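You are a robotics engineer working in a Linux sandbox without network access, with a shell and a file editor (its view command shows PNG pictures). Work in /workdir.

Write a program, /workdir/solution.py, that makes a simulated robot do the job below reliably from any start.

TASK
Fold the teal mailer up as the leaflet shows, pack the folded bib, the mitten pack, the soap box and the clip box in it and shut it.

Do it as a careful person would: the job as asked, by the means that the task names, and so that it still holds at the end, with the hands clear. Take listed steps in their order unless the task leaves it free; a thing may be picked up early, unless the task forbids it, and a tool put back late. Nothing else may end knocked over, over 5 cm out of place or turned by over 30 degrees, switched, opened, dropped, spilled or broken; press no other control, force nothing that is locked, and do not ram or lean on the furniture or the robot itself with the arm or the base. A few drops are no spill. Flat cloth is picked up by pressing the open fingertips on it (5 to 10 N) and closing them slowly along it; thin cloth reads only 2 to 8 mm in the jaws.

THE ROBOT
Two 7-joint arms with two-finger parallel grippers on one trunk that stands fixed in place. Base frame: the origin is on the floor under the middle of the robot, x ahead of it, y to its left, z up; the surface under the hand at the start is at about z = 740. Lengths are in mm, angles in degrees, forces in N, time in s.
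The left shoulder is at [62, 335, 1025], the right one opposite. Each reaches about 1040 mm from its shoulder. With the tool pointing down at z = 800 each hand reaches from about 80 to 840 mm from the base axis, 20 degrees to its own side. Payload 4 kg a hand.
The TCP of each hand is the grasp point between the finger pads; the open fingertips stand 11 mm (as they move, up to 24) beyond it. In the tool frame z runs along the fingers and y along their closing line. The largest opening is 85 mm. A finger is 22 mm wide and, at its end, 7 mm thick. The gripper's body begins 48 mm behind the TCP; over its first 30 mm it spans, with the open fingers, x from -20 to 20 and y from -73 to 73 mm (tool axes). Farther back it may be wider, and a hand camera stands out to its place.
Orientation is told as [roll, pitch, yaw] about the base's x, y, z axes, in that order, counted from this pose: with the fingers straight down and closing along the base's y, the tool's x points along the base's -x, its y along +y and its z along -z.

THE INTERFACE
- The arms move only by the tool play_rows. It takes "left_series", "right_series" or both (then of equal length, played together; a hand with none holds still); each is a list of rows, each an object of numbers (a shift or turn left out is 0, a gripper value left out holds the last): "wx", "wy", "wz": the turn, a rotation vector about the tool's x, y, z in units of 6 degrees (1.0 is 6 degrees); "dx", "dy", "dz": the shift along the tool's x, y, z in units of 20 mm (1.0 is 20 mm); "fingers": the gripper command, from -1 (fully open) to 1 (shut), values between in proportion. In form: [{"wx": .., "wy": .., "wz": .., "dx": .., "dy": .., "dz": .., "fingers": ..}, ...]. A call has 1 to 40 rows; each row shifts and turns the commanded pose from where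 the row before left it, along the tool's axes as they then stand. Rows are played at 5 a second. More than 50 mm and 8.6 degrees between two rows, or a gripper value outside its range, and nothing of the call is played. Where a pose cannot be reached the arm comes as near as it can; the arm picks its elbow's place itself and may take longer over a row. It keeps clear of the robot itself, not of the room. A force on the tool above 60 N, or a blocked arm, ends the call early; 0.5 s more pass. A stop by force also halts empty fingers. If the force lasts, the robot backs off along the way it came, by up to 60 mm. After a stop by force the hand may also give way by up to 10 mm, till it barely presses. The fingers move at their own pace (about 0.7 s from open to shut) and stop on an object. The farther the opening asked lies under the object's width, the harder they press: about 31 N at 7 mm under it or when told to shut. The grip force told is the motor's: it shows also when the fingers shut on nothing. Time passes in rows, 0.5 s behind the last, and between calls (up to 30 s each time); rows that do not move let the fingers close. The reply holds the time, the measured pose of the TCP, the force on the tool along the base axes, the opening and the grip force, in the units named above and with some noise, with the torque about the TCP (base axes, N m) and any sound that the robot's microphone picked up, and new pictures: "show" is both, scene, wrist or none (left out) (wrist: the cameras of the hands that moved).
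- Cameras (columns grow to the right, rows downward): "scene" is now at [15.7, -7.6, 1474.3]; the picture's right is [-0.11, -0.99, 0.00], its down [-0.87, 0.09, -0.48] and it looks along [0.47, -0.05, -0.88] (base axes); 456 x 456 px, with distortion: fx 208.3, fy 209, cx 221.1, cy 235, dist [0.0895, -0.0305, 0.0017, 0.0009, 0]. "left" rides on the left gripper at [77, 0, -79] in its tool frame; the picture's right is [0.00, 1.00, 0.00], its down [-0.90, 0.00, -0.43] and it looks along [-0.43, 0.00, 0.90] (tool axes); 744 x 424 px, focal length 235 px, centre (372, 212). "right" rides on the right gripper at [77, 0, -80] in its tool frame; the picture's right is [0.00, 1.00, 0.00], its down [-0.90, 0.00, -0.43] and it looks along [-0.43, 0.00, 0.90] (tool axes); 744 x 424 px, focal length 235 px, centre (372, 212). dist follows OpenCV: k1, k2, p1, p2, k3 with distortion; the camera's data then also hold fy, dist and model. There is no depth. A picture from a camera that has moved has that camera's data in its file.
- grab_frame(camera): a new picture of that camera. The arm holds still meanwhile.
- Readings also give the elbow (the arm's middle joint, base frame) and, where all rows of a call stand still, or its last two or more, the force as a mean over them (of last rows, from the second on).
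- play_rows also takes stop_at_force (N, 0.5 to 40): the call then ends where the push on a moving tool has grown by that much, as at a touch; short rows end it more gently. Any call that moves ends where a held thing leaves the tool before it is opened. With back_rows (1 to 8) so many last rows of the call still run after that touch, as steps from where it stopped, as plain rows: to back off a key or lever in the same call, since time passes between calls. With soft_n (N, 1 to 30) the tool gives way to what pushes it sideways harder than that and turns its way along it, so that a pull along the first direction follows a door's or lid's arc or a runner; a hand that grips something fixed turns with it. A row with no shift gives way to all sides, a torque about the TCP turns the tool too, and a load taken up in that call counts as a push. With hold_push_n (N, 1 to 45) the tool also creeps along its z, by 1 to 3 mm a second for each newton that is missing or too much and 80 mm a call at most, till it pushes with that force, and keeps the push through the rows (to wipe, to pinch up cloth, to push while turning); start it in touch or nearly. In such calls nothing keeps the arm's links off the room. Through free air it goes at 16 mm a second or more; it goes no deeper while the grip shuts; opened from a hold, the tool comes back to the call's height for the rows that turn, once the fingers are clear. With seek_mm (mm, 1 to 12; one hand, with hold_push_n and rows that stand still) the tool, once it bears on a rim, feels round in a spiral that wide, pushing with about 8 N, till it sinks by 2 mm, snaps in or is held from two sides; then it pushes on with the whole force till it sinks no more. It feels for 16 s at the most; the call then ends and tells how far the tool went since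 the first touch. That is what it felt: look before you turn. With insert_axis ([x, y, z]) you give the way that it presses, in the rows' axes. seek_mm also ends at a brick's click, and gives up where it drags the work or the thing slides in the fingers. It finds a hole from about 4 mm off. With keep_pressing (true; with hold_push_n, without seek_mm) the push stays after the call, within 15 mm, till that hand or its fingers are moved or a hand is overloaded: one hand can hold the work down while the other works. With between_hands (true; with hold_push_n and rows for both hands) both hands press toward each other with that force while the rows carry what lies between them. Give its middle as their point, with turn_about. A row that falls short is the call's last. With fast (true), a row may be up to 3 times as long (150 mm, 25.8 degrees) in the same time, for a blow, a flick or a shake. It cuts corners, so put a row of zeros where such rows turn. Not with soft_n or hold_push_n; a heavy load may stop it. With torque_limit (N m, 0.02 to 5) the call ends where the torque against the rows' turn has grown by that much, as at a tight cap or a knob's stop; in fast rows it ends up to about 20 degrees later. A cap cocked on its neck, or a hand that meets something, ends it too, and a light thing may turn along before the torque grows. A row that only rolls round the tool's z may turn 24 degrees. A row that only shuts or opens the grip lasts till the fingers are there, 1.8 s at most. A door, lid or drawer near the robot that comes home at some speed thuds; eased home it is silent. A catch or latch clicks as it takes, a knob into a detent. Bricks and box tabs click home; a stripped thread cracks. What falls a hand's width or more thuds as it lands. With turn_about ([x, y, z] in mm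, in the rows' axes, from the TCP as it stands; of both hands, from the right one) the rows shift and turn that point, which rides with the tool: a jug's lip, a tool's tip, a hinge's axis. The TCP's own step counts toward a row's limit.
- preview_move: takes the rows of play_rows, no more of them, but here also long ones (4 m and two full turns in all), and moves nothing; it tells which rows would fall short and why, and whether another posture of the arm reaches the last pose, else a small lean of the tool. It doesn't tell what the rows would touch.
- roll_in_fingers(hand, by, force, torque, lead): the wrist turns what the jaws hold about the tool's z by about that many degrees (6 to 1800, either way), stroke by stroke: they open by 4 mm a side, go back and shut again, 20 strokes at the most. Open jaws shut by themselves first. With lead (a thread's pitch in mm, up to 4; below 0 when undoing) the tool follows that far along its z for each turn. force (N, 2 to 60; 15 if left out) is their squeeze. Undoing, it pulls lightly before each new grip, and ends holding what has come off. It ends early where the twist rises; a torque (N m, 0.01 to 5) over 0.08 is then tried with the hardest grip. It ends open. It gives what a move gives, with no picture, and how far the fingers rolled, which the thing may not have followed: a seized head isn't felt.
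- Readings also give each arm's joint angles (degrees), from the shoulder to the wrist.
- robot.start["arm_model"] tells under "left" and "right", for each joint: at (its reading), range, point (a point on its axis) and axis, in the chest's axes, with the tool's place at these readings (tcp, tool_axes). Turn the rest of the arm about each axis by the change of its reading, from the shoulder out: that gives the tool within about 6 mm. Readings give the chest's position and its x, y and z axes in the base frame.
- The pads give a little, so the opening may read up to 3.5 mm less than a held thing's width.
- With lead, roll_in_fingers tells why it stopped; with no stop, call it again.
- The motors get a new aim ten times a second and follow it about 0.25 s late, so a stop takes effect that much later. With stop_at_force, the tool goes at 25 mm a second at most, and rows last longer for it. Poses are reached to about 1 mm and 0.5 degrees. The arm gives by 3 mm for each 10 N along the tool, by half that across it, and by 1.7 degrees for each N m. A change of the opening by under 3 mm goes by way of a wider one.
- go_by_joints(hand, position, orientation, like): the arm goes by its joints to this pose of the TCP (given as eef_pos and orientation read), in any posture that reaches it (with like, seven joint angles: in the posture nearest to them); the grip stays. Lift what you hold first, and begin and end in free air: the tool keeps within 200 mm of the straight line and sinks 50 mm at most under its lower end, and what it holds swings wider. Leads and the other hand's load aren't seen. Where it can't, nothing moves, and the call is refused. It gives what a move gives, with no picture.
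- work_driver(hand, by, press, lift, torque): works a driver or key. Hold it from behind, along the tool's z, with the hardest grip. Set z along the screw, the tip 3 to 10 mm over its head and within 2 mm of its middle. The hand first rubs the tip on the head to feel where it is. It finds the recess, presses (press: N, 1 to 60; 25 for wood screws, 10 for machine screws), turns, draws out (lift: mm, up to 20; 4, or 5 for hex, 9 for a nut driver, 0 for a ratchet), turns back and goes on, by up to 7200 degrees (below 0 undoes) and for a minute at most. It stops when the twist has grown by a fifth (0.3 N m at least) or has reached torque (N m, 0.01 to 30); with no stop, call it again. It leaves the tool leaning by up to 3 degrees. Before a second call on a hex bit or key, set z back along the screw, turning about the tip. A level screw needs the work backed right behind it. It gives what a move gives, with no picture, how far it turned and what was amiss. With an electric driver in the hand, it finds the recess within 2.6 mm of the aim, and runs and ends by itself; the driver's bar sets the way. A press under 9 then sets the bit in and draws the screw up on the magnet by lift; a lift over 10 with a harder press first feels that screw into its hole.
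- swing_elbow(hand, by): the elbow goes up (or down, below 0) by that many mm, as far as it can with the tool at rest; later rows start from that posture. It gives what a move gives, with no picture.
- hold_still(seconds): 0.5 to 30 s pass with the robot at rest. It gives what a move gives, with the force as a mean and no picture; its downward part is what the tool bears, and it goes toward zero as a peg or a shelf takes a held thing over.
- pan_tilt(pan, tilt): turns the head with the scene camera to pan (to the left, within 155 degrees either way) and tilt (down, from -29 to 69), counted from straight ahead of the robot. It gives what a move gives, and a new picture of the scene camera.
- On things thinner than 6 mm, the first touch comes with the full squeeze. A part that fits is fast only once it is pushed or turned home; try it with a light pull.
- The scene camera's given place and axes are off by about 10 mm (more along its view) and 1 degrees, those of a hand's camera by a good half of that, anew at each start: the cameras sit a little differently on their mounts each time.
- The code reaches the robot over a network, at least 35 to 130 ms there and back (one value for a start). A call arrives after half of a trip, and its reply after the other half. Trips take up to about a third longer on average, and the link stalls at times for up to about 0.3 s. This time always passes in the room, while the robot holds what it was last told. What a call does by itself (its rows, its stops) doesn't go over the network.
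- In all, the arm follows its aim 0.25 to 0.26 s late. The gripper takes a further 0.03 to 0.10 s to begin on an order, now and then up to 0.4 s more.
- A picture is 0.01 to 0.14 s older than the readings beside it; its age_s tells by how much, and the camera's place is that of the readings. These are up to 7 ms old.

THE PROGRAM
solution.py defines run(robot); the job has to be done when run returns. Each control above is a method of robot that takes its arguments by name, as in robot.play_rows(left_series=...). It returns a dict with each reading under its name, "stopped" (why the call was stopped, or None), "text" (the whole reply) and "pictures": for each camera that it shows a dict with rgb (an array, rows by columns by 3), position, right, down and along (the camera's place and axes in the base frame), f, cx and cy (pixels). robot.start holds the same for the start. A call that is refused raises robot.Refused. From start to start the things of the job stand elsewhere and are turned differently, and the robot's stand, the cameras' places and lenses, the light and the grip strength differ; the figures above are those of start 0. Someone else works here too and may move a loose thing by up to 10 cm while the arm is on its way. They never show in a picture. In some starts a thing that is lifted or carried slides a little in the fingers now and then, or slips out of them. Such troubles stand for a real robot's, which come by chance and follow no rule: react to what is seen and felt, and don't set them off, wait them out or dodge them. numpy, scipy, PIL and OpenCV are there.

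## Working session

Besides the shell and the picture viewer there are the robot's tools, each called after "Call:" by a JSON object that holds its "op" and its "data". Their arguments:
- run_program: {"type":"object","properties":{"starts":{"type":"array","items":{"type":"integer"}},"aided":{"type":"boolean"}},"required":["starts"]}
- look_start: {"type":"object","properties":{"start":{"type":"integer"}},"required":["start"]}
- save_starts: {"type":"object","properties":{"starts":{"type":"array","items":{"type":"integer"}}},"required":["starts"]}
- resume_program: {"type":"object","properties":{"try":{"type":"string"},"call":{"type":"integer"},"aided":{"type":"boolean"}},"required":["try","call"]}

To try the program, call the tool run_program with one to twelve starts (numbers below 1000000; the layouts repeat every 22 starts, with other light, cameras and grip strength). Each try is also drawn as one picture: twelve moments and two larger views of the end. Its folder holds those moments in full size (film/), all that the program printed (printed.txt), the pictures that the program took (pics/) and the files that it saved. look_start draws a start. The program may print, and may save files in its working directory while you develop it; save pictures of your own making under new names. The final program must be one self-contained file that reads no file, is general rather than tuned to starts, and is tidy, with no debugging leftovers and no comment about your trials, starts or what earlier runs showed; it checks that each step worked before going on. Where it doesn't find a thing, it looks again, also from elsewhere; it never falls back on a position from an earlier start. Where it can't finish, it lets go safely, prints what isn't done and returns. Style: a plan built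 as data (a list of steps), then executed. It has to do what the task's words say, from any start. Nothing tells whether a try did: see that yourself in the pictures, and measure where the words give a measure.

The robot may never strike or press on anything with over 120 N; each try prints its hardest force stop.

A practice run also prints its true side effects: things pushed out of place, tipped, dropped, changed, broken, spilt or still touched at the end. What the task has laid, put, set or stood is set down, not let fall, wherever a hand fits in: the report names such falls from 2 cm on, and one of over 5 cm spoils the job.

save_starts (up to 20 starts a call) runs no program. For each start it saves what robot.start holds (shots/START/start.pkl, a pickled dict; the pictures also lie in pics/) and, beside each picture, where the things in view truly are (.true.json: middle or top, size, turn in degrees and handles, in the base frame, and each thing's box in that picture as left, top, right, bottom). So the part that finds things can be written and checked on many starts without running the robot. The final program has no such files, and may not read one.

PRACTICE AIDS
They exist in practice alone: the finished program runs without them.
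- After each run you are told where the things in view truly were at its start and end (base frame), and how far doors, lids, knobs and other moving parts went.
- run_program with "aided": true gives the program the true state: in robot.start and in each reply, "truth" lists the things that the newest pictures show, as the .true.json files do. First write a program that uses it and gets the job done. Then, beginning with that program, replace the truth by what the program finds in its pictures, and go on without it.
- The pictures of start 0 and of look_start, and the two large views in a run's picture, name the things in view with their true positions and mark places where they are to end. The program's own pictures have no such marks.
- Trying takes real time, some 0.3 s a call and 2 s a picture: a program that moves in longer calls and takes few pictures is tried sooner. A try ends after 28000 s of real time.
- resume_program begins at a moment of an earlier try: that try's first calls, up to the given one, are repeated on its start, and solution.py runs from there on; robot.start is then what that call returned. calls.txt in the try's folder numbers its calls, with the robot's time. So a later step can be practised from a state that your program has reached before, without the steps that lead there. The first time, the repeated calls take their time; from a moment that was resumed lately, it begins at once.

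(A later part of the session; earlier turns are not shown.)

Call:
{"op": "run_program", "data": {"starts": [0,11,12,18], "aided": true}}

```text
start 0: the program ran to its end; ended at 854 s after 220 calls; force stops 0; side effects: gift mailer front is still touched; picture: runs/056_start0/film.png
truly, at the start (base frame, mm): teal mailer middle [590.0, -63.0, 741.0], turned -107.0 degrees; folded bib middle [553.0, 210.0, 748.0], turned -49.0 degrees; teal mailer inside top [594.0, -64.0, 743.0], turned -107.0 degrees; mitten pack middle [537.0, 321.0, 748.0], turned 35.0 degrees; soap box middle [542.0, -471.0, 749.0], turned 72.0 degrees; clip box middle [746.0, -412.0, 748.0], turned 40.0 degrees; teal mailer right inner wall middle [530.0, -258.0, 741.0], turned to 0.0 degrees (shut 90.0, open 0.0); teal mailer right wall top middle [540.0, -225.0, 741.0], turned to 0.0 degrees (shut 90.0, open 0.0); teal mailer right outer wall middle [550.0, -192.0, 741.0], turned to -0.0 degrees (shut 90.0, open 0.0); teal mailer right back ear middle [640.0, -211.0, 741.0], turned to 0.0 degrees (shut 90.0, open 0.0); teal mailer right front ear middle [466.0, -157.0, 741.0], turned to -0.0 degrees (shut 90.0, open 0.0); teal mailer left front ear middle [541.0, 85.0, 741.0], turned to -0.0 degrees (shut 90.0, open 0.0); teal mailer front wall middle [503.0, -36.0, 741.0], turned to 0.0 degrees (shut 90.0, open 0.0); teal mailer right lid wing middle [731.0, -227.0, 741.0], turned to 0.0 degrees (shut 90.0, open 0.0); teal mailer left outer wall middle [630.0, 66.0, 741.0], turned to -0.0 degrees (shut 90.0, open 0.0); teal mailer left wall top middle [640.0, 99.0, 741.0], turned to 0.0 degrees (shut 90.0, open 0.0)
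truly, at the end (base frame, mm): teal mailer middle [514.0, -26.0, 746.0], turned -91.0 degrees; folded bib middle [653.0, 323.0, 748.0], turned -90.0 degrees; teal mailer inside top [518.0, -26.0, 747.0], turned -91.0 degrees; mitten pack middle [537.0, 321.0, 748.0], turned 35.0 degrees; soap box middle [542.0, -471.0, 749.0], turned 72.0 degrees; clip box middle [746.0, -412.0, 748.0], turned 40.0 degrees; teal mailer right front ear middle [478.0, -125.0, 772.0], turned to 91.5 degrees (shut 90.0, open 0.0); teal mailer front wall middle [453.0, -26.0, 777.0], turned to 89.6 degrees (shut 90.0, open 0.0); teal mailer right outer wall middle [511.0, -154.0, 761.0], turned to 40.6 degrees (shut 90.0, open 0.0); teal mailer right wall top middle [510.0, -181.0, 783.0], turned to 1.1 degrees (shut 90.0, open 0.0); teal mailer right back ear middle [552.0, -130.0, 777.0], turned to 85.8 degrees (shut 90.0, open 0.0); teal mailer right inner wall middle [510.0, -207.0, 805.0], turned to 1.2 degrees (shut 90.0, open 0.0); teal mailer back wall middle [581.0, -29.0, 777.0], turned to 78.0 degrees (shut 90.0, open 0.0); teal mailer right lid wing middle [597.0, -148.0, 861.0], turned to 0.2 degrees (shut 90.0, open 0.0); teal mailer lid middle [599.0, -33.0, 865.0], turned to 0.1 degrees (shut 90.0, open 0.0); teal mailer left front ear middle [482.0, 74.0, 781.0], turned to 89.3 degrees (shut 90.0, open 0.0)
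truly, parts that move: teal mailer right inner wall turns from 90 (shut) to 0 (open) degrees: 0 at the start, 0 to 7.1 on the way, 1.2 at the end; teal mailer right wall top turns from 90 (shut) to 0 (open) degrees: 0 at the start, 0 to 7.9 on the way, 1.1 at the end; teal mailer right outer wall turns from 90 (shut) to 0 (open) degrees: -0 at the start, -0 to 42.1 on the way, 40.6 at the end; teal mailer right back ear turns from 90 (shut) to 0 (open) degrees: 0 at the start, -45.5 to 147.2 on the way, 85.8 at the end; teal mailer right front ear turns from 90 (shut) to 0 (open) degrees: -0 at the start, -0 to 154.1 on the way, 91.5 at the end; teal mailer left front ear turns from 90 (shut) to 0 (open) degrees: -0 at the start, -0 to 150.3 on the way, 89.3 at the end; teal mailer front wall turns from 90 (shut) to 0 (open) degrees: 0 at the start, 0 to 90 on the way, 89.6 at the end; teal mailer right lid wing turns from 90 (shut) to 0 (open) degrees: 0 at the start, 0 to 0.3 on the way, 0.2 at the end
14 raise the left side wall TROUBLE the left side wall does not come up

start 11: the program ran to its end; ended at 41 s after 9 calls; force stops 0; side effects: none; picture: runs/056_start11/film.png
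truly, at the start (base frame, mm): teal mailer middle [586.0, -6.0, 741.0], turned 145.0 degrees; folded bib middle [577.0, 258.0, 748.0], turned 150.0 degrees; teal mailer inside top [584.0, -9.0, 743.0], turned 145.0 degrees; mitten pack middle [724.0, 333.0, 748.0], turned 74.0 degrees; soap box middle [554.0, -338.0, 749.0], turned 98.0 degrees; clip box middle [642.0, -323.0, 748.0], turned 19.0 degrees; teal mailer right front ear middle [535.0, 142.0, 741.0], turned to -0.0 degrees (shut 90.0, open 0.0); teal mailer right wall top middle [448.0, 93.0, 741.0], turned to -0.0 degrees (shut 90.0, open 0.0); teal mailer right inner wall middle [420.0, 112.0, 741.0], turned to -0.0 degrees (shut 90.0, open 0.0); teal mailer right outer wall middle [476.0, 72.0, 741.0], turned to -0.0 degrees (shut 90.0, open 0.0); teal mailer front wall middle [639.0, 69.0, 741.0], turned to 0.0 degrees (shut 90.0, open 0.0); teal mailer right back ear middle [430.0, -6.0, 741.0], turned to 0.0 degrees (shut 90.0, open 0.0); teal mailer tuck flap middle [431.0, -225.0, 741.0], turned to -0.0 degrees (shut 90.0, open 0.0); teal mailer lid middle [481.0, -154.0, 741.0], turned to -0.0 degrees (shut 90.0, open 0.0); teal mailer left lid wing middle [575.0, -222.0, 741.0], turned to 0.0 degrees (shut 90.0, open 0.0); teal mailer back wall middle [533.0, -81.0, 741.0], turned to -0.0 degrees (shut 90.0, open 0.0)
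truly, at the end (base frame, mm): teal mailer middle [586.0, -6.0, 741.0], turned 145.0 degrees; folded bib middle [577.0, 258.0, 748.0], turned 150.0 degrees; teal mailer inside top [584.0, -9.0, 743.0], turned 145.0 degrees; mitten pack middle [724.0, 333.0, 748.0], turned 74.0 degrees; soap box middle [554.0, -338.0, 749.0], turned 98.0 degrees; clip box middle [642.0, -323.0, 748.0], turned 19.0 degrees; teal mailer left back ear middle [637.0, -153.0, 741.0], turned to 0.0 degrees (shut 90.0, open 0.0); teal mailer left lid wing middle [575.0, -222.0, 741.0], turned to 0.0 degrees (shut 90.0, open 0.0); teal mailer left inner wall middle [753.0, -124.0, 741.0], turned to 0.0 degrees (shut 90.0, open 0.0); teal mailer left wall top middle [725.0, -104.0, 741.0], turned to 0.0 degrees (shut 90.0, open 0.0); teal mailer left outer wall middle [697.0, -84.0, 741.0], turned to -0.0 degrees (shut 90.0, open 0.0); teal mailer front wall middle [639.0, 69.0, 741.0], turned to 0.0 degrees (shut 90.0, open 0.0); teal mailer right front ear middle [535.0, 142.0, 741.0], turned to -0.0 degrees (shut 90.0, open 0.0); teal mailer back wall middle [533.0, -81.0, 741.0], turned to -0.0 degrees (shut 90.0, open 0.0); teal mailer lid middle [481.0, -154.0, 741.0], turned to -0.0 degrees (shut 90.0, open 0.0); teal mailer left front ear middle [742.0, -5.0, 741.0], turned to -0.0 degrees (shut 90.0, open 0.0)
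truly, parts that move: teal mailer right front ear turns from 90 (shut) to 0 (open) degrees: -0 at the start, -0 to -0 on the way, -0 at the end; teal mailer right wall top turns from 90 (shut) to 0 (open) degrees: -0 at the start, -0 to -0 on the way, -0 at the end; teal mailer right inner wall turns from 90 (shut) to 0 (open) degrees: -0 at the start, -0 to -0 on the way, -0 at the end; teal mailer right outer wall turns from 90 (shut) to 0 (open) degrees: -0 at the start, -0 to -0 on the way, -0 at the end; teal mailer front wall turns from 90 (shut) to 0 (open) degrees: 0 at the start, 0 to 0 on the way, 0 at the end; teal mailer right back ear turns from 90 (shut) to 0 (open) degrees: 0 at the start, 0 to 0 on the way, 0 at the end; teal mailer tuck flap turns from 90 (shut) to 0 (open) degrees: -0 at the start, -0 to -0 on the way, -0 at the end; teal mailer lid turns from 90 (shut) to 0 (open) degrees: -0 at the start, -0 to -0 on the way, -0 at the end
1 set aside goods that lie in the way TROUBLE go_by_joints was refused: it found no way there; nothing moved

start 12: the program ran to its end; ended at 57 s after 9 calls; force stops 0; side effects: none; picture: runs/056_start12/film.png
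truly, at the start (base frame, mm): teal mailer middle [559.0, 204.0, 741.0], turned -146.0 degrees; folded bib middle [683.0, 436.0, 748.0], turned -172.0 degrees; teal mailer inside top [561.0, 201.0, 743.0], turned -146.0 degrees; mitten pack middle [444.0, 435.0, 748.0], turned 61.0 degrees; soap box middle [659.0, -159.0, 749.0], turned 112.0 degrees; clip box middle [465.0, -91.0, 748.0], turned -60.0 degrees; teal mailer right inner wall middle [389.0, 90.0, 741.0], turned to 0.0 degrees (shut 90.0, open 0.0); teal mailer right wall top middle [418.0, 109.0, 741.0], turned to -0.0 degrees (shut 90.0, open 0.0); teal mailer right back ear middle [504.0, 58.0, 741.0], turned to 0.0 degrees (shut 90.0, open 0.0); teal mailer right outer wall middle [447.0, 129.0, 741.0], turned to -0.0 degrees (shut 90.0, open 0.0); teal mailer right lid wing middle [566.0, -12.0, 741.0], turned to 0.0 degrees (shut 90.0, open 0.0); teal mailer front wall middle [507.0, 280.0, 741.0], turned to 0.0 degrees (shut 90.0, open 0.0); teal mailer right front ear middle [403.0, 208.0, 741.0], turned to -0.0 degrees (shut 90.0, open 0.0); teal mailer left front ear middle [613.0, 351.0, 741.0], turned to -0.0 degrees (shut 90.0, open 0.0); teal mailer back wall middle [610.0, 128.0, 741.0], turned to -0.0 degrees (shut 90.0, open 0.0); teal mailer lid middle [661.0, 53.0, 741.0], turned to -0.0 degrees (shut 90.0, open 0.0)
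truly, at the end (base frame, mm): teal mailer middle [559.0, 204.0, 741.0], turned -146.0 degrees; folded bib middle [683.0, 436.0, 748.0], turned -172.0 degrees; teal mailer inside top [561.0, 201.0, 743.0], turned -146.0 degrees; mitten pack middle [444.0, 435.0, 748.0], turned 61.0 degrees; soap box middle [659.0, -159.0, 749.0], turned 112.0 degrees; clip box middle [465.0, -91.0, 748.0], turned -60.0 degrees; teal mailer left back ear middle [714.0, 200.0, 741.0], turned to 0.0 degrees (shut 90.0, open 0.0); teal mailer left outer wall middle [670.0, 280.0, 741.0], turned to -0.0 degrees (shut 90.0, open 0.0); teal mailer left wall top middle [699.0, 299.0, 741.0], turned to 0.0 degrees (shut 90.0, open 0.0); teal mailer left inner wall middle [728.0, 319.0, 741.0], turned to 0.0 degrees (shut 90.0, open 0.0); teal mailer back wall middle [610.0, 128.0, 741.0], turned to -0.0 degrees (shut 90.0, open 0.0); teal mailer left front ear middle [613.0, 351.0, 741.0], turned to -0.0 degrees (shut 90.0, open 0.0); teal mailer left lid wing middle [757.0, 117.0, 741.0], turned to 0.0 degrees (shut 90.0, open 0.0); teal mailer front wall middle [507.0, 280.0, 741.0], turned to 0.0 degrees (shut 90.0, open 0.0); teal mailer lid middle [661.0, 53.0, 741.0], turned to -0.0 degrees (shut 90.0, open 0.0); mailer leaflet middle [956.0, 124.0, 873.0], turned -93.0 degrees
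truly, parts that move: teal mailer right inner wall turns from 90 (shut) to 0 (open) degrees: 0 at the start, 0 to 0 on the way, 0 at the end; teal mailer right wall top turns from 90 (shut) to 0 (open) degrees: -0 at the start, -0 to -0 on the way, -0 at the end; teal mailer right back ear turns from 90 (shut) to 0 (open) degrees: 0 at the start, 0 to 0 on the way, 0 at the end; teal mailer right outer wall turns from 90 (shut) to 0 (open) degrees: -0 at the start, -0 to -0 on the way, -0 at the end; teal mailer right lid wing turns from 90 (shut) to 0 (open) degrees: 0 at the start, 0 to 0 on the way, 0 at the end; teal mailer front wall turns from 90 (shut) to 0 (open) degrees: 0 at the start, 0 to 0 on the way, 0 at the end; teal mailer right front ear turns from 90 (shut) to 0 (open) degrees: -0 at the start, -0 to -0 on the way, -0 at the end; teal mailer left front ear turns from 90 (shut) to 0 (open) degrees: -0 at the start, -0 to -0 on the way, -0 at the end
1 set aside goods that lie in the way TROUBLE go_by_joints was refused: it found no way there; nothing moved

start 18: the program ran to its end; ended at 1657 s after 502 calls; force stops 0; side effects: none; picture: runs/056_start18/film.png
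truly, at the start (base frame, mm): teal mailer middle [477.0, -50.0, 741.0], turned -118.0 degrees; folded bib middle [430.0, 190.0, 748.0], turned 92.0 degrees; teal mailer inside top [480.0, -52.0, 743.0], turned -118.0 degrees; mitten pack middle [694.0, 98.0, 748.0], turned 110.0 degrees; soap box middle [574.0, -369.0, 749.0], turned 158.0 degrees; clip box middle [443.0, -357.0, 748.0], turned -127.0 degrees; teal mailer left wall top middle [556.0, 100.0, 741.0], turned to 0.0 degrees (shut 90.0, open 0.0); teal mailer left outer wall middle [539.0, 69.0, 741.0], turned to -0.0 degrees (shut 90.0, open 0.0); teal mailer left inner wall middle [572.0, 130.0, 741.0], turned to 0.0 degrees (shut 90.0, open 0.0); teal mailer left front ear middle [455.0, 104.0, 741.0], turned to -0.0 degrees (shut 90.0, open 0.0); teal mailer right lid wing middle [585.0, -238.0, 741.0], turned to 0.0 degrees (shut 90.0, open 0.0); teal mailer left back ear middle [616.0, 20.0, 741.0], turned to 0.0 degrees (shut 90.0, open 0.0); teal mailer right back ear middle [498.0, -205.0, 741.0], turned to 0.0 degrees (shut 90.0, open 0.0); teal mailer right inner wall middle [382.0, -231.0, 741.0], turned to 0.0 degrees (shut 90.0, open 0.0); teal mailer right wall top middle [398.0, -201.0, 741.0], turned to 0.0 degrees (shut 90.0, open 0.0); teal mailer front wall middle [395.0, -8.0, 741.0], turned to 0.0 degrees (shut 90.0, open 0.0)
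truly, at the end (base frame, mm): teal mailer middle [522.0, -10.0, 741.0], turned -94.0 degrees; folded bib middle [537.0, 48.0, 751.0], turned -7.0 degrees; teal mailer inside top [526.0, -10.0, 743.0], turned -94.0 degrees; mitten pack middle [530.0, -69.0, 751.0], turned 0.0 degrees; soap box middle [553.0, -10.0, 752.0], turned -94.0 degrees; clip box middle [506.0, -8.0, 751.0], turned -92.0 degrees; teal mailer right wall top middle [516.0, -110.0, 805.0], turned to 87.1 degrees (shut 90.0, open 0.0); teal mailer left wall top middle [529.0, 90.0, 805.0], turned to 88.7 degrees (shut 90.0, open 0.0); teal mailer right outer wall middle [516.0, -113.0, 773.0], turned to 89.6 degrees (shut 90.0, open 0.0); teal mailer right front ear middle [479.0, -108.0, 774.0], turned to 89.5 degrees (shut 90.0, open 0.0); teal mailer right inner wall middle [516.0, -106.0, 774.0], turned to 92.2 degrees (shut 90.0, open 0.0); teal mailer right lid wing middle [517.0, -100.0, 779.0], turned to 94.4 degrees (shut 90.0, open 0.0); teal mailer left outer wall middle [529.0, 93.0, 773.0], turned to 89.6 degrees (shut 90.0, open 0.0); teal mailer left lid wing middle [528.0, 80.0, 779.0], turned to 95.5 degrees (shut 90.0, open 0.0); teal mailer left inner wall middle [529.0, 86.0, 774.0], turned to 90.6 degrees (shut 90.0, open 0.0); teal mailer lid middle [523.0, -10.0, 802.0], turned to 91.0 degrees (shut 90.0, open 0.0)
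truly, parts that move: teal mailer left wall top turns from 90 (shut) to 0 (open) degrees: 0 at the start, -0.5 to 99.2 on the way, 88.7 at the end; teal mailer left outer wall turns from 90 (shut) to 0 (open) degrees: -0 at the start, -0 to 90.4 on the way, 89.6 at the end; teal mailer left inner wall turns from 90 (shut) to 0 (open) degrees: 0 at the start, 0 to 100.1 on the way, 90.6 at the end; teal mailer left front ear turns from 90 (shut) to 0 (open) degrees: -0 at the start, -0 to 153.2 on the way, 89.5 at the end; teal mailer right lid wing turns from 90 (shut) to 0 (open) degrees: 0 at the start, 0 to 159.2 on the way, 94.4 at the end; teal mailer left back ear turns from 90 (shut) to 0 (open) degrees: 0 at the start, -35.8 to 143.7 on the way, 89.5 at the end; teal mailer right back ear turns from 90 (shut) to 0 (open) degrees: 0 at the start, -35.8 to 151.6 on the way, 89.5 at the end; teal mailer right inner wall turns from 90 (shut) to 0 (open) degrees: 0 at the start, 0 to 109.5 on the way, 92.2 at the end
done 1925s
```

```bash
cd /workdir; for d in runs/056*; do echo $d; grep -E "STEP|TROUBLE" $d/log.txt | tail -2; done
```

```text
runs/056_start0
STEP 14 raise the left side wall call 189 real 914s
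TROUBLE the left side wall does not come up
runs/056_start11
STEP 1 set aside goods that lie in the way call 6 real 116s
TROUBLE go_by_joints was refused: it found no way there; nothing moved
runs/056_start12
STEP 1 set aside goods that lie in the way call 6 real 127s
TROUBLE go_by_joints was refused: it found no way there; nothing moved
runs/056_start18
STEP 29 let go of the front wall call 470 real 1844s
STEP 30 shut the lid call 476 real 1865s
```

```bash
cd /workdir; wc -l src/*; cat src/a_model.py src/b_hands.py
```

```text
  129 src/a_model.py
  271 src/b_hands.py
  323 src/c_vision.py
  133 src/d_paths.py
  637 src/e_steps.py
   49 src/f_plan.py
 1542 total
"""Folds a roll-end mailer, packs four things into it and shuts it.

Lengths are in mm and angles in degrees. The table frame has u to the robot's right, v ahead of it and z up
from the table top. A place is (u, v, angle) in that frame. The mailer's own frame lies in the middle of its
base, with v toward the lid. Moves on the mailer are written for the right hand and mirrored for the left.
"""
import re
from collections import namedtuple
from itertools import product

import cv2
import numpy as np
from scipy.ndimage import gaussian_filter, map_coordinates, minimum_filter
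from scipy.optimize import least_squares, minimize
from scipy.spatial.transform import Rotation


class Trouble(Exception):
    """A step has not come out as it should."""


# ---------------------------------------------------------------- geometry

def rotation(axis, angle):
    x, y, z = np.asarray(axis, float) / np.linalg.norm(axis)
    cross = np.array([[0, -z, y], [z, 0, -x], [-y, x, 0]])
    return np.eye(3) + sin(angle) * cross + (1 - cos(angle)) * cross @ cross


def sin(angle):
    return np.sin(np.radians(angle))


def cos(angle):
    return np.cos(np.radians(angle))


def wrap(angle, period=360):
    return (angle + period / 2) % period - period / 2


def ramp(x, xs, ys):
    return float(np.interp(x, xs, ys))


def sweep(first, last, step):
    return np.linspace(first, last, int(np.ceil(abs(last - first) / step)) + 1)


def laid(place, points):
    """Points of a thing's own frame, in the table frame."""
    return np.asarray(points, float) @ rotation((0, 0, 1), place[2]).T + [place[0], place[1], 0]


def seen_from(place, points):
    """Points of the table frame, in a thing's own frame."""
    return (np.asarray(points, float) - [place[0], place[1], 0]) @ rotation((0, 0, 1), place[2])


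def grid(us, vs, z):
    return np.stack(np.broadcast_arrays(us[None, :], vs[:, None], float(z)), -1)


# ---------------------------------------------------------------- the mailer and the goods

CARD = 2.7
Panel = namedtuple('Panel', 'parent hinge axis outline')


def blank_panels():
    """The panels of the flat blank, parents first; outlines run counter-clockwise."""
    def whole(half):
        return half + [(-u, v) for u, v in half[::-1]]

    panels = {
        'base': (None, (0, 0), (1, 0), whole([(103.5, -60.5), (103.5, 60.5)])),
        'front': ('base', (0, -60.5), (-1, 0), whole([(100.7, -123), (100.7, -60.5)])),
        'back': ('base', (0, 60.5), (1, 0), whole([(100.7, 60.5), (100.7, 124)])),
        'lid': ('back', (0, 124), (1, 0), whole([(92.4, 124), (92.4, 241.3)])),
        'tuck': ('lid', (0, 241.3), (1, 0), whole([(87.3, 241.3), (87.3, 276), (85.6, 284.4), (80.9, 291.6),
                                                   (73.7, 296.3), (65.3, 298)])),
    }
    for side, sign in (('right', 1), ('left', -1)):
        for name, parent, outline in (
                ('front ear', 'front', [(100.7, -121), (131.5, -119), (156.1, -105.5), (156.1, -67.5),
                                        (152.5, -63.5), (100.7, -63.5)]),
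                ('back ear', 'back', [(100.7, 63.5), (152.5, 63.5), (156.1, 67.5), (156.1, 106.3),
                                      (131.5, 119.7), (100.7, 122)]),
                ('outer', 'base', [(103.5, -61.7), (166.7, -61.7), (166.7, 61.7), (103.5, 61.7)]),
                ('top', side + ' outer', [(166.7, -57.3), (173.7, -57.3), (173.7, 57.3), (166.7, 57.3)]),
                ('inner', side + ' top', [(173.7, -57), (233.8, -54.3), (233.8, 54.3), (173.7, 57)]),
                ('wing', 'lid', [(92.4, 127), (100, 127.5), (110, 132), (120, 139), (130, 149.5), (138, 161),
                                 (145.8, 177), (145.8, 215.5), (92.4, 234)])):
            panels[f'{side} {name}'] = (parent, (sign * outline[0][0], 0), (0, -sign),
                                        [(sign * u, v) for u, v in outline[::sign]])
    return {name: Panel(parent, np.r_[hinge, CARD / 2], np.r_[axis, 0], np.array(outline, float))
            for name, (parent, hinge, axis, outline) in panels.items()}


PANELS = blank_panels()


def folded(angles):
    """Turn and shift that take each panel from the flat blank to where these crease angles put it."""
    poses = {}
    for name, panel in PANELS.items():
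        turn, shift = poses.get(panel.parent, (np.eye(3), np.zeros(3)))
        bend = rotation(panel.axis, angles.get(name, 0))
        poses[name] = (turn @ bend, shift + turn @ (panel.hinge - bend @ panel.hinge))
    return poses


def on_card(name, angles, point):
    """Where a point of the flat blank lies once it is folded."""
    turn, shift = folded(angles)[name]
    return turn @ np.asarray(point, float) + shift


# Colours are log(red / green) and log(blue / green) under white light.
Good = namedtuple('Good', 'length width height colour banded')
GOODS = {
    'folded bib': Good(76, 44, 17, (0.14, -0.57), True),
    'mitten pack': Good(70, 42, 17, (0.3, 0.09), True),
    'soap box': Good(64, 40, 18, (0.0, 0.0), False),
    'clip box': Good(66, 36, 17, (-0.21, 0.21), False),
}
BAND_COLOUR = (0.22, -0.35)


# ---------------------------------------------------------------- the arms

HANDS = ('left', 'right')
TOOL_AT_REST = np.diag([-1.0, 1.0, -1.0])
TABLE_AXES = rotation((0, 0, 1), -90)
MIRROR = np.diag([-1.0, 1.0, 1.0])
WRIST = 309
LONGEST_REACH = 712

# A waypoint: the middle between the fingertips, the tool's axes, the opening, and mm to a row. None keeps a value.
To = namedtuple('To', 'tip turn width pace', defaults=(None, None, None, 30))
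WAIT = To()


def other(hand):
    return HANDS[hand == 'left']


def finger_reach(width):
    """How far the fingertips stand beyond the TCP at this opening."""
    return np.sqrt(57.5 ** 2 - (37 - (85.4 - width) / 2) ** 2) - 33


def lean(toward, tilt, camera):
    """Tool axes: fingers down with the camera toward one bearing, then the hand leant toward another."""
    x = np.array([cos(camera), sin(camera), 0])
    upright = np.column_stack([x, np.cross([0, 0, -1], x), [0, 0, -1]])
    return rotation((-sin(toward), cos(toward), 0), tilt) @ upright


def upright(camera):
    return lean(0, 0, camera)


class Arm:
    """Kinematics of one arm, used to pick its postures."""
    EASY = np.array([10, 45, -30, 80, 20, 70, 0.0])

    def __init__(self, model, chest):
        self.at, self.range = np.array(model['at']), np.array(model['range'])
        self.points, self.axes = np.array(model['point']) + chest, np.array(model['axis'])
        self.shoulder, self.tcp = self.points[1], np.array(model['tcp']) + chest
        self.turn = Rotation.from_matrix(np.array(model['tool_axes']).T).as_matrix()

    def _miss(self, joints, position, turn):
        """The tool's error at these joint angles, and its Jacobian."""
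        bend, shift, points, axes = np.eye(3), np.zeros(3), [], []
        for point, axis, angle in zip(self.points, self.axes, joints - self.at):
            points.append(bend @ point + shift)
            axes.append(bend @ axis)
            step = rotation(axis, angle)
            bend, shift = bend @ step, shift + bend @ (point - step @ point)
        tcp = bend @ self.tcp + shift
        error = np.r_[(position - tcp) / 300, Rotation.from_matrix(turn @ (bend @ self.turn).T).as_rotvec()]
        return error, np.vstack([np.cross(axes, tcp - np.array(points)).T / 300, np.array(axes).T])

    def posture(self, position, turn):
        """Joint angles for a pose, and how awkward they are (over 100: the pose is out of reach)."""
        found = []
        for roll in (0, -120, 120):
            joints = np.r_[self.EASY[:6], roll]
            for _ in range(60):
                error, jacobian = self._miss(joints, position, turn)
                if abs(error).max() < 1e-4:
                    break
                step = jacobian.T @ np.linalg.solve(jacobian @ jacobian.T + 1e-3 * np.eye(6), error)
                step *= min(1, 0.3 / max(abs(step).max(), 1e-9))
                joints = np.clip(joints + np.degrees(step), *self.range.T)
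            cost = 1e4 * np.linalg.norm(error) + max(0, abs(joints[6]) - 160) + 0.05 * abs(joints[2] + 30)
            found.append((joints, cost))
        return min(found, key=lambda pair: pair[1])


class Body:
    """The robot, told and read in the table frame."""

    def __init__(self, robot):
        self.robot, self.reading = robot, robot.start
        self.origin = np.array([0, 0, 740.0])
        chest = np.array(self.reading['chest position'])
        self.arms = {hand: Arm(self.reading['arm_model'][hand], chest) for hand in HANDS}
        self.aim = {hand: self.measured(hand) for hand in HANDS}
        self.opening = {hand: 85.0 for hand in HANDS}
        self.sounds = ''

    def call(self, control, **arguments):
        try:
            self.reading = {**self.reading, 'stopped': None, **getattr(self.robot, control)(**arguments)}
        except self.robot.Refused as refusal:
            raise Trouble(f'{control} was refused: {refusal}') from None
        self.sounds += ' '.join(re.findall(r'heard: (.*)', self.reading['text']))
        return self.reading

    def measured(self, hand):
        """The TCP's position and the tool's axes in the base frame."""
        turn = Rotation.from_euler('xyz', self.reading[hand + '_orientation'], degrees=True).as_matrix()
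        return np.array(self.reading[hand + '_eef_pos'], float), turn @ TOOL_AT_REST

    def width(self, hand):
        return max(0.0, self.reading[hand + '_width'])

    def force(self, hand):
        return np.array(self.reading[hand + '_wrist_force']) @ TABLE_AXES

    def pose(self, hand):
        """The fingertips' middle and the tool's axes."""
        position, turn = self.measured(hand)
        tip = position + turn[:, 2] * finger_reach(self.width(hand))
        return (tip - self.origin) @ TABLE_AXES, TABLE_AXES.T @ turn

    def _tcp(self, tip, turn, width):
        turn = TABLE_AXES @ turn
        return self.origin + TABLE_AXES @ tip - turn[:, 2] * finger_reach(width), turn

    def _stations(self, hand, way):
        """One TCP pose and opening for each row along the waypoints."""
        position, turn = self.aim[hand]
        width = self.opening[hand]
        tip = (position + turn[:, 2] * finger_reach(width) - self.origin) @ TABLE_AXES
        turn, stations = TABLE_AXES.T @ turn, []
        for to in way:
            shift = np.zeros(3) if to.tip is None else np.asarray(to.tip, float) - tip
            swing = np.zeros(3) if to.turn is None else Rotation.from_matrix(turn.T @ to.turn).as_rotvec()
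            spread = 0 if to.width is None else to.width - width
            count = int(np.ceil(max(1, np.linalg.norm(shift) / to.pace - 1e-6,
                                    np.degrees(np.linalg.norm(swing)) / 8, abs(spread) / 25)))
            for _ in range(count):
                tip, width = tip + shift / count, width + spread / count
                turn = turn @ Rotation.from_rotvec(swing / count).as_matrix()
                stations.append((*self._tcp(tip, turn, width), width))
        return stations

    def _rows(self, hand, stations):
        (position, turn), width, rows = self.aim[hand], self.opening[hand], []
        for next_position, next_turn, next_width in stations:
            shift = (next_position - position) @ turn / 20
            swing = Rotation.from_matrix(turn.T @ next_turn).as_rotvec(degrees=True) / 6
            rows.append(dict(zip(('dx', 'dy', 'dz', 'wx', 'wy', 'wz'), map(float, np.r_[shift, swing]))))
            if abs(next_width - width) > 1e-6:
                rows[-1]['fingers'] = float(np.clip(1 - 2 * next_width / 85, -1, 1))
            position, turn, width = next_position, next_turn, next_width
        return rows

    def go(self, hand, way, **options):
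        """Moves a hand along waypoints. Tells whether a stop_at_force ended the move."""
        stations = self._stations(hand, way)
        while stations:
            batch = stations[:40]
            reply = self.call('play_rows', **{hand + '_series': self._rows(hand, batch)}, **options)
            stop = re.search(r'stopped in row (\d+)', reply['text']) if reply['stopped'] else None
            done = min(int(stop.group(1)), len(batch)) if stop else len(batch)
            self.aim[hand], self.opening[hand] = batch[done - 1][:2], batch[done - 1][2]
            if stop:
                position, turn = self.measured(hand)
                done = np.argmin([np.linalg.norm(p - position) + 150 * np.linalg.norm(t - turn)
                                  for p, t, _ in batch[:done]])
            stations = stations[done:]
            if reply['stopped'] or 'hold_push_n' in options:
                self.aim[hand] = self.measured(hand)
            if reply['stopped'] and 'as much as was asked' in reply['text']:
                return True
            if reply['stopped'] and 'left the tool' not in reply['text']:
                raise Trouble(f'the {hand} hand was stopped: {reply["stopped"]}')
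            if 'out of reach' in reply['text']:
                miss = np.linalg.norm(self.measured(hand)[0] - self.aim[hand][0])
                self.aim[hand] = self.measured(hand)
                if miss > 8:
                    raise Trouble(f'the {hand} hand cannot reach where it should go')
        if np.linalg.norm(self.measured(hand)[0] - self.aim[hand][0]) > 2 + np.linalg.norm(self.force(hand)) / 1.2:
            self.aim[hand] = self.measured(hand)
        return False

    def posture(self, hand, tip, turn, width):
        return self.arms[hand].posture(*self._tcp(np.asarray(tip, float), turn, width))

    def reaches(self, hand, tips, turn, width):
        """Whether the hand can go through these points with its axes kept, and some play to spare."""
        rolls = []
        for tip in tips[::-1]:
            position, axes = self._tcp(np.asarray(tip, float), turn, width)
            if np.linalg.norm(position - WRIST * axes[:, 2] - self.arms[hand].shoulder) > LONGEST_REACH:
                return False
            joints, cost = self.arms[hand].posture(position, axes)
            rolls.append(joints[6])
            if cost > 10 or np.ptp(rolls) > 120:
                return False
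        return True

    def glide(self, hand, tip, turn):
        """Waypoints of a straight move that rolls the wrist the way round that its range allows."""
        (start, axes), arm = self.pose(hand), self.arms[hand]
        roll = self.posture(hand, tip, turn, self.opening[hand])[0][6] - self.reading[hand + '_joint angles'][6]
        roll *= arm.axes[6] @ arm.turn[:, 2]
        swing = Rotation.from_matrix(axes.T @ turn @ rotation((0, 0, 1), -roll)).as_rotvec()
        return [To(start + share * (tip - start),
                   axes @ Rotation.from_rotvec(share * swing).as_matrix() @ rotation((0, 0, 1), share * roll), pace=20)
                for share in (0.25, 0.5, 0.75, 1)]

    def jump(self, hand, tip, turn):
        """Goes through free air by the joints, into the posture that suits the pose."""
        joints, _ = self.posture(hand, tip, turn, self.opening[hand])
        position, turn = self._tcp(np.asarray(tip, float), turn, self.opening[hand])
        orientation = Rotation.from_matrix(turn @ TOOL_AT_REST).as_euler('xyz', degrees=True)
        self.call('go_by_joints', hand=hand, position=position.tolist(), orientation=orientation.tolist(),
                  like=joints.tolist())
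        self.aim[hand] = self.measured(hand)
        if self.reading['stopped']:
            raise Trouble(f'the {hand} hand was stopped: {self.reading["stopped"]}')

    def dwell(self, seconds):
        for _ in range(int(np.ceil(seconds / 30))):
            self.call('hold_still', seconds=seconds / np.ceil(seconds / 30))


class Tool:
    """One hand at work in the frame of a thing, mirrored or not."""

    def __init__(self, body, hand, place=(0, 0, 0), mirrored=False):
        self.body, self.hand, self.place = body, hand, np.array(place, float)
        self.flip = MIRROR if mirrored else np.eye(3)
        self.axes = rotation((0, 0, 1), place[2]) @ self.flip
        self.unflip = np.diag([1.0, -1.0 if mirrored else 1.0, 1.0])

    def put(self, to):
        """A waypoint in the table frame."""
        return to._replace(tip=None if to.tip is None else laid(self.place, self.flip @ np.asarray(to.tip, float)),
                           turn=None if to.turn is None else self.axes @ to.turn @ self.unflip)

    @property
    def tip(self):
        return self.flip @ seen_from(self.place, self.body.pose(self.hand)[0])

    @property
    def width(self):
        return self.body.width(self.hand)

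    @property
    def force(self):
        return self.body.force(self.hand) @ self.axes

    def go(self, *way, **options):
        return self.body.go(self.hand, [self.put(to) for to in way], **options)

    def rise(self, height):
        if self.tip[2] < height - 2:
            self.go(To([*self.tip[:2], height]))

    def fly(self, to, height):
        """Rises to a safe height and crosses to above a waypoint, taking on its axes and opening."""
        self.rise(height)
        if to.width is not None and abs(to.width - self.body.opening[self.hand]) > 1:
            self.go(To(width=to.width))
        above = self.put(to._replace(tip=[*to.tip[:2], max(height, to.tip[2])]))
        self.body.jump(self.hand, above.tip, above.turn)

    def touch(self, tip, force):
        """Creeps toward a point till the push has grown by this force; tells whether it has."""
        return self.go(To(tip, pace=2), stop_at_force=force)

    def press(self, force, *way, keep=False):
        """Presses straight down with this force, while it moves along the waypoints."""
        down = self.body.pose(self.hand)[1].T @ [0, 0, -1.0]
        self.go(*(way or [WAIT] * 6), hold_push_n=force, insert_axis=down.tolist(), keep_pressing=keep)

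    def grip(self, width=0):
        """Shuts the fingers on a thing of about this width; gives the width that they find."""
        self.go(To(width=width))
        self.body.call('play_rows', **{self.hand + '_series': [{'fingers': 1.0}, {'dx': 0.0}, {'dx': 0.0}]})
        return self.width
```

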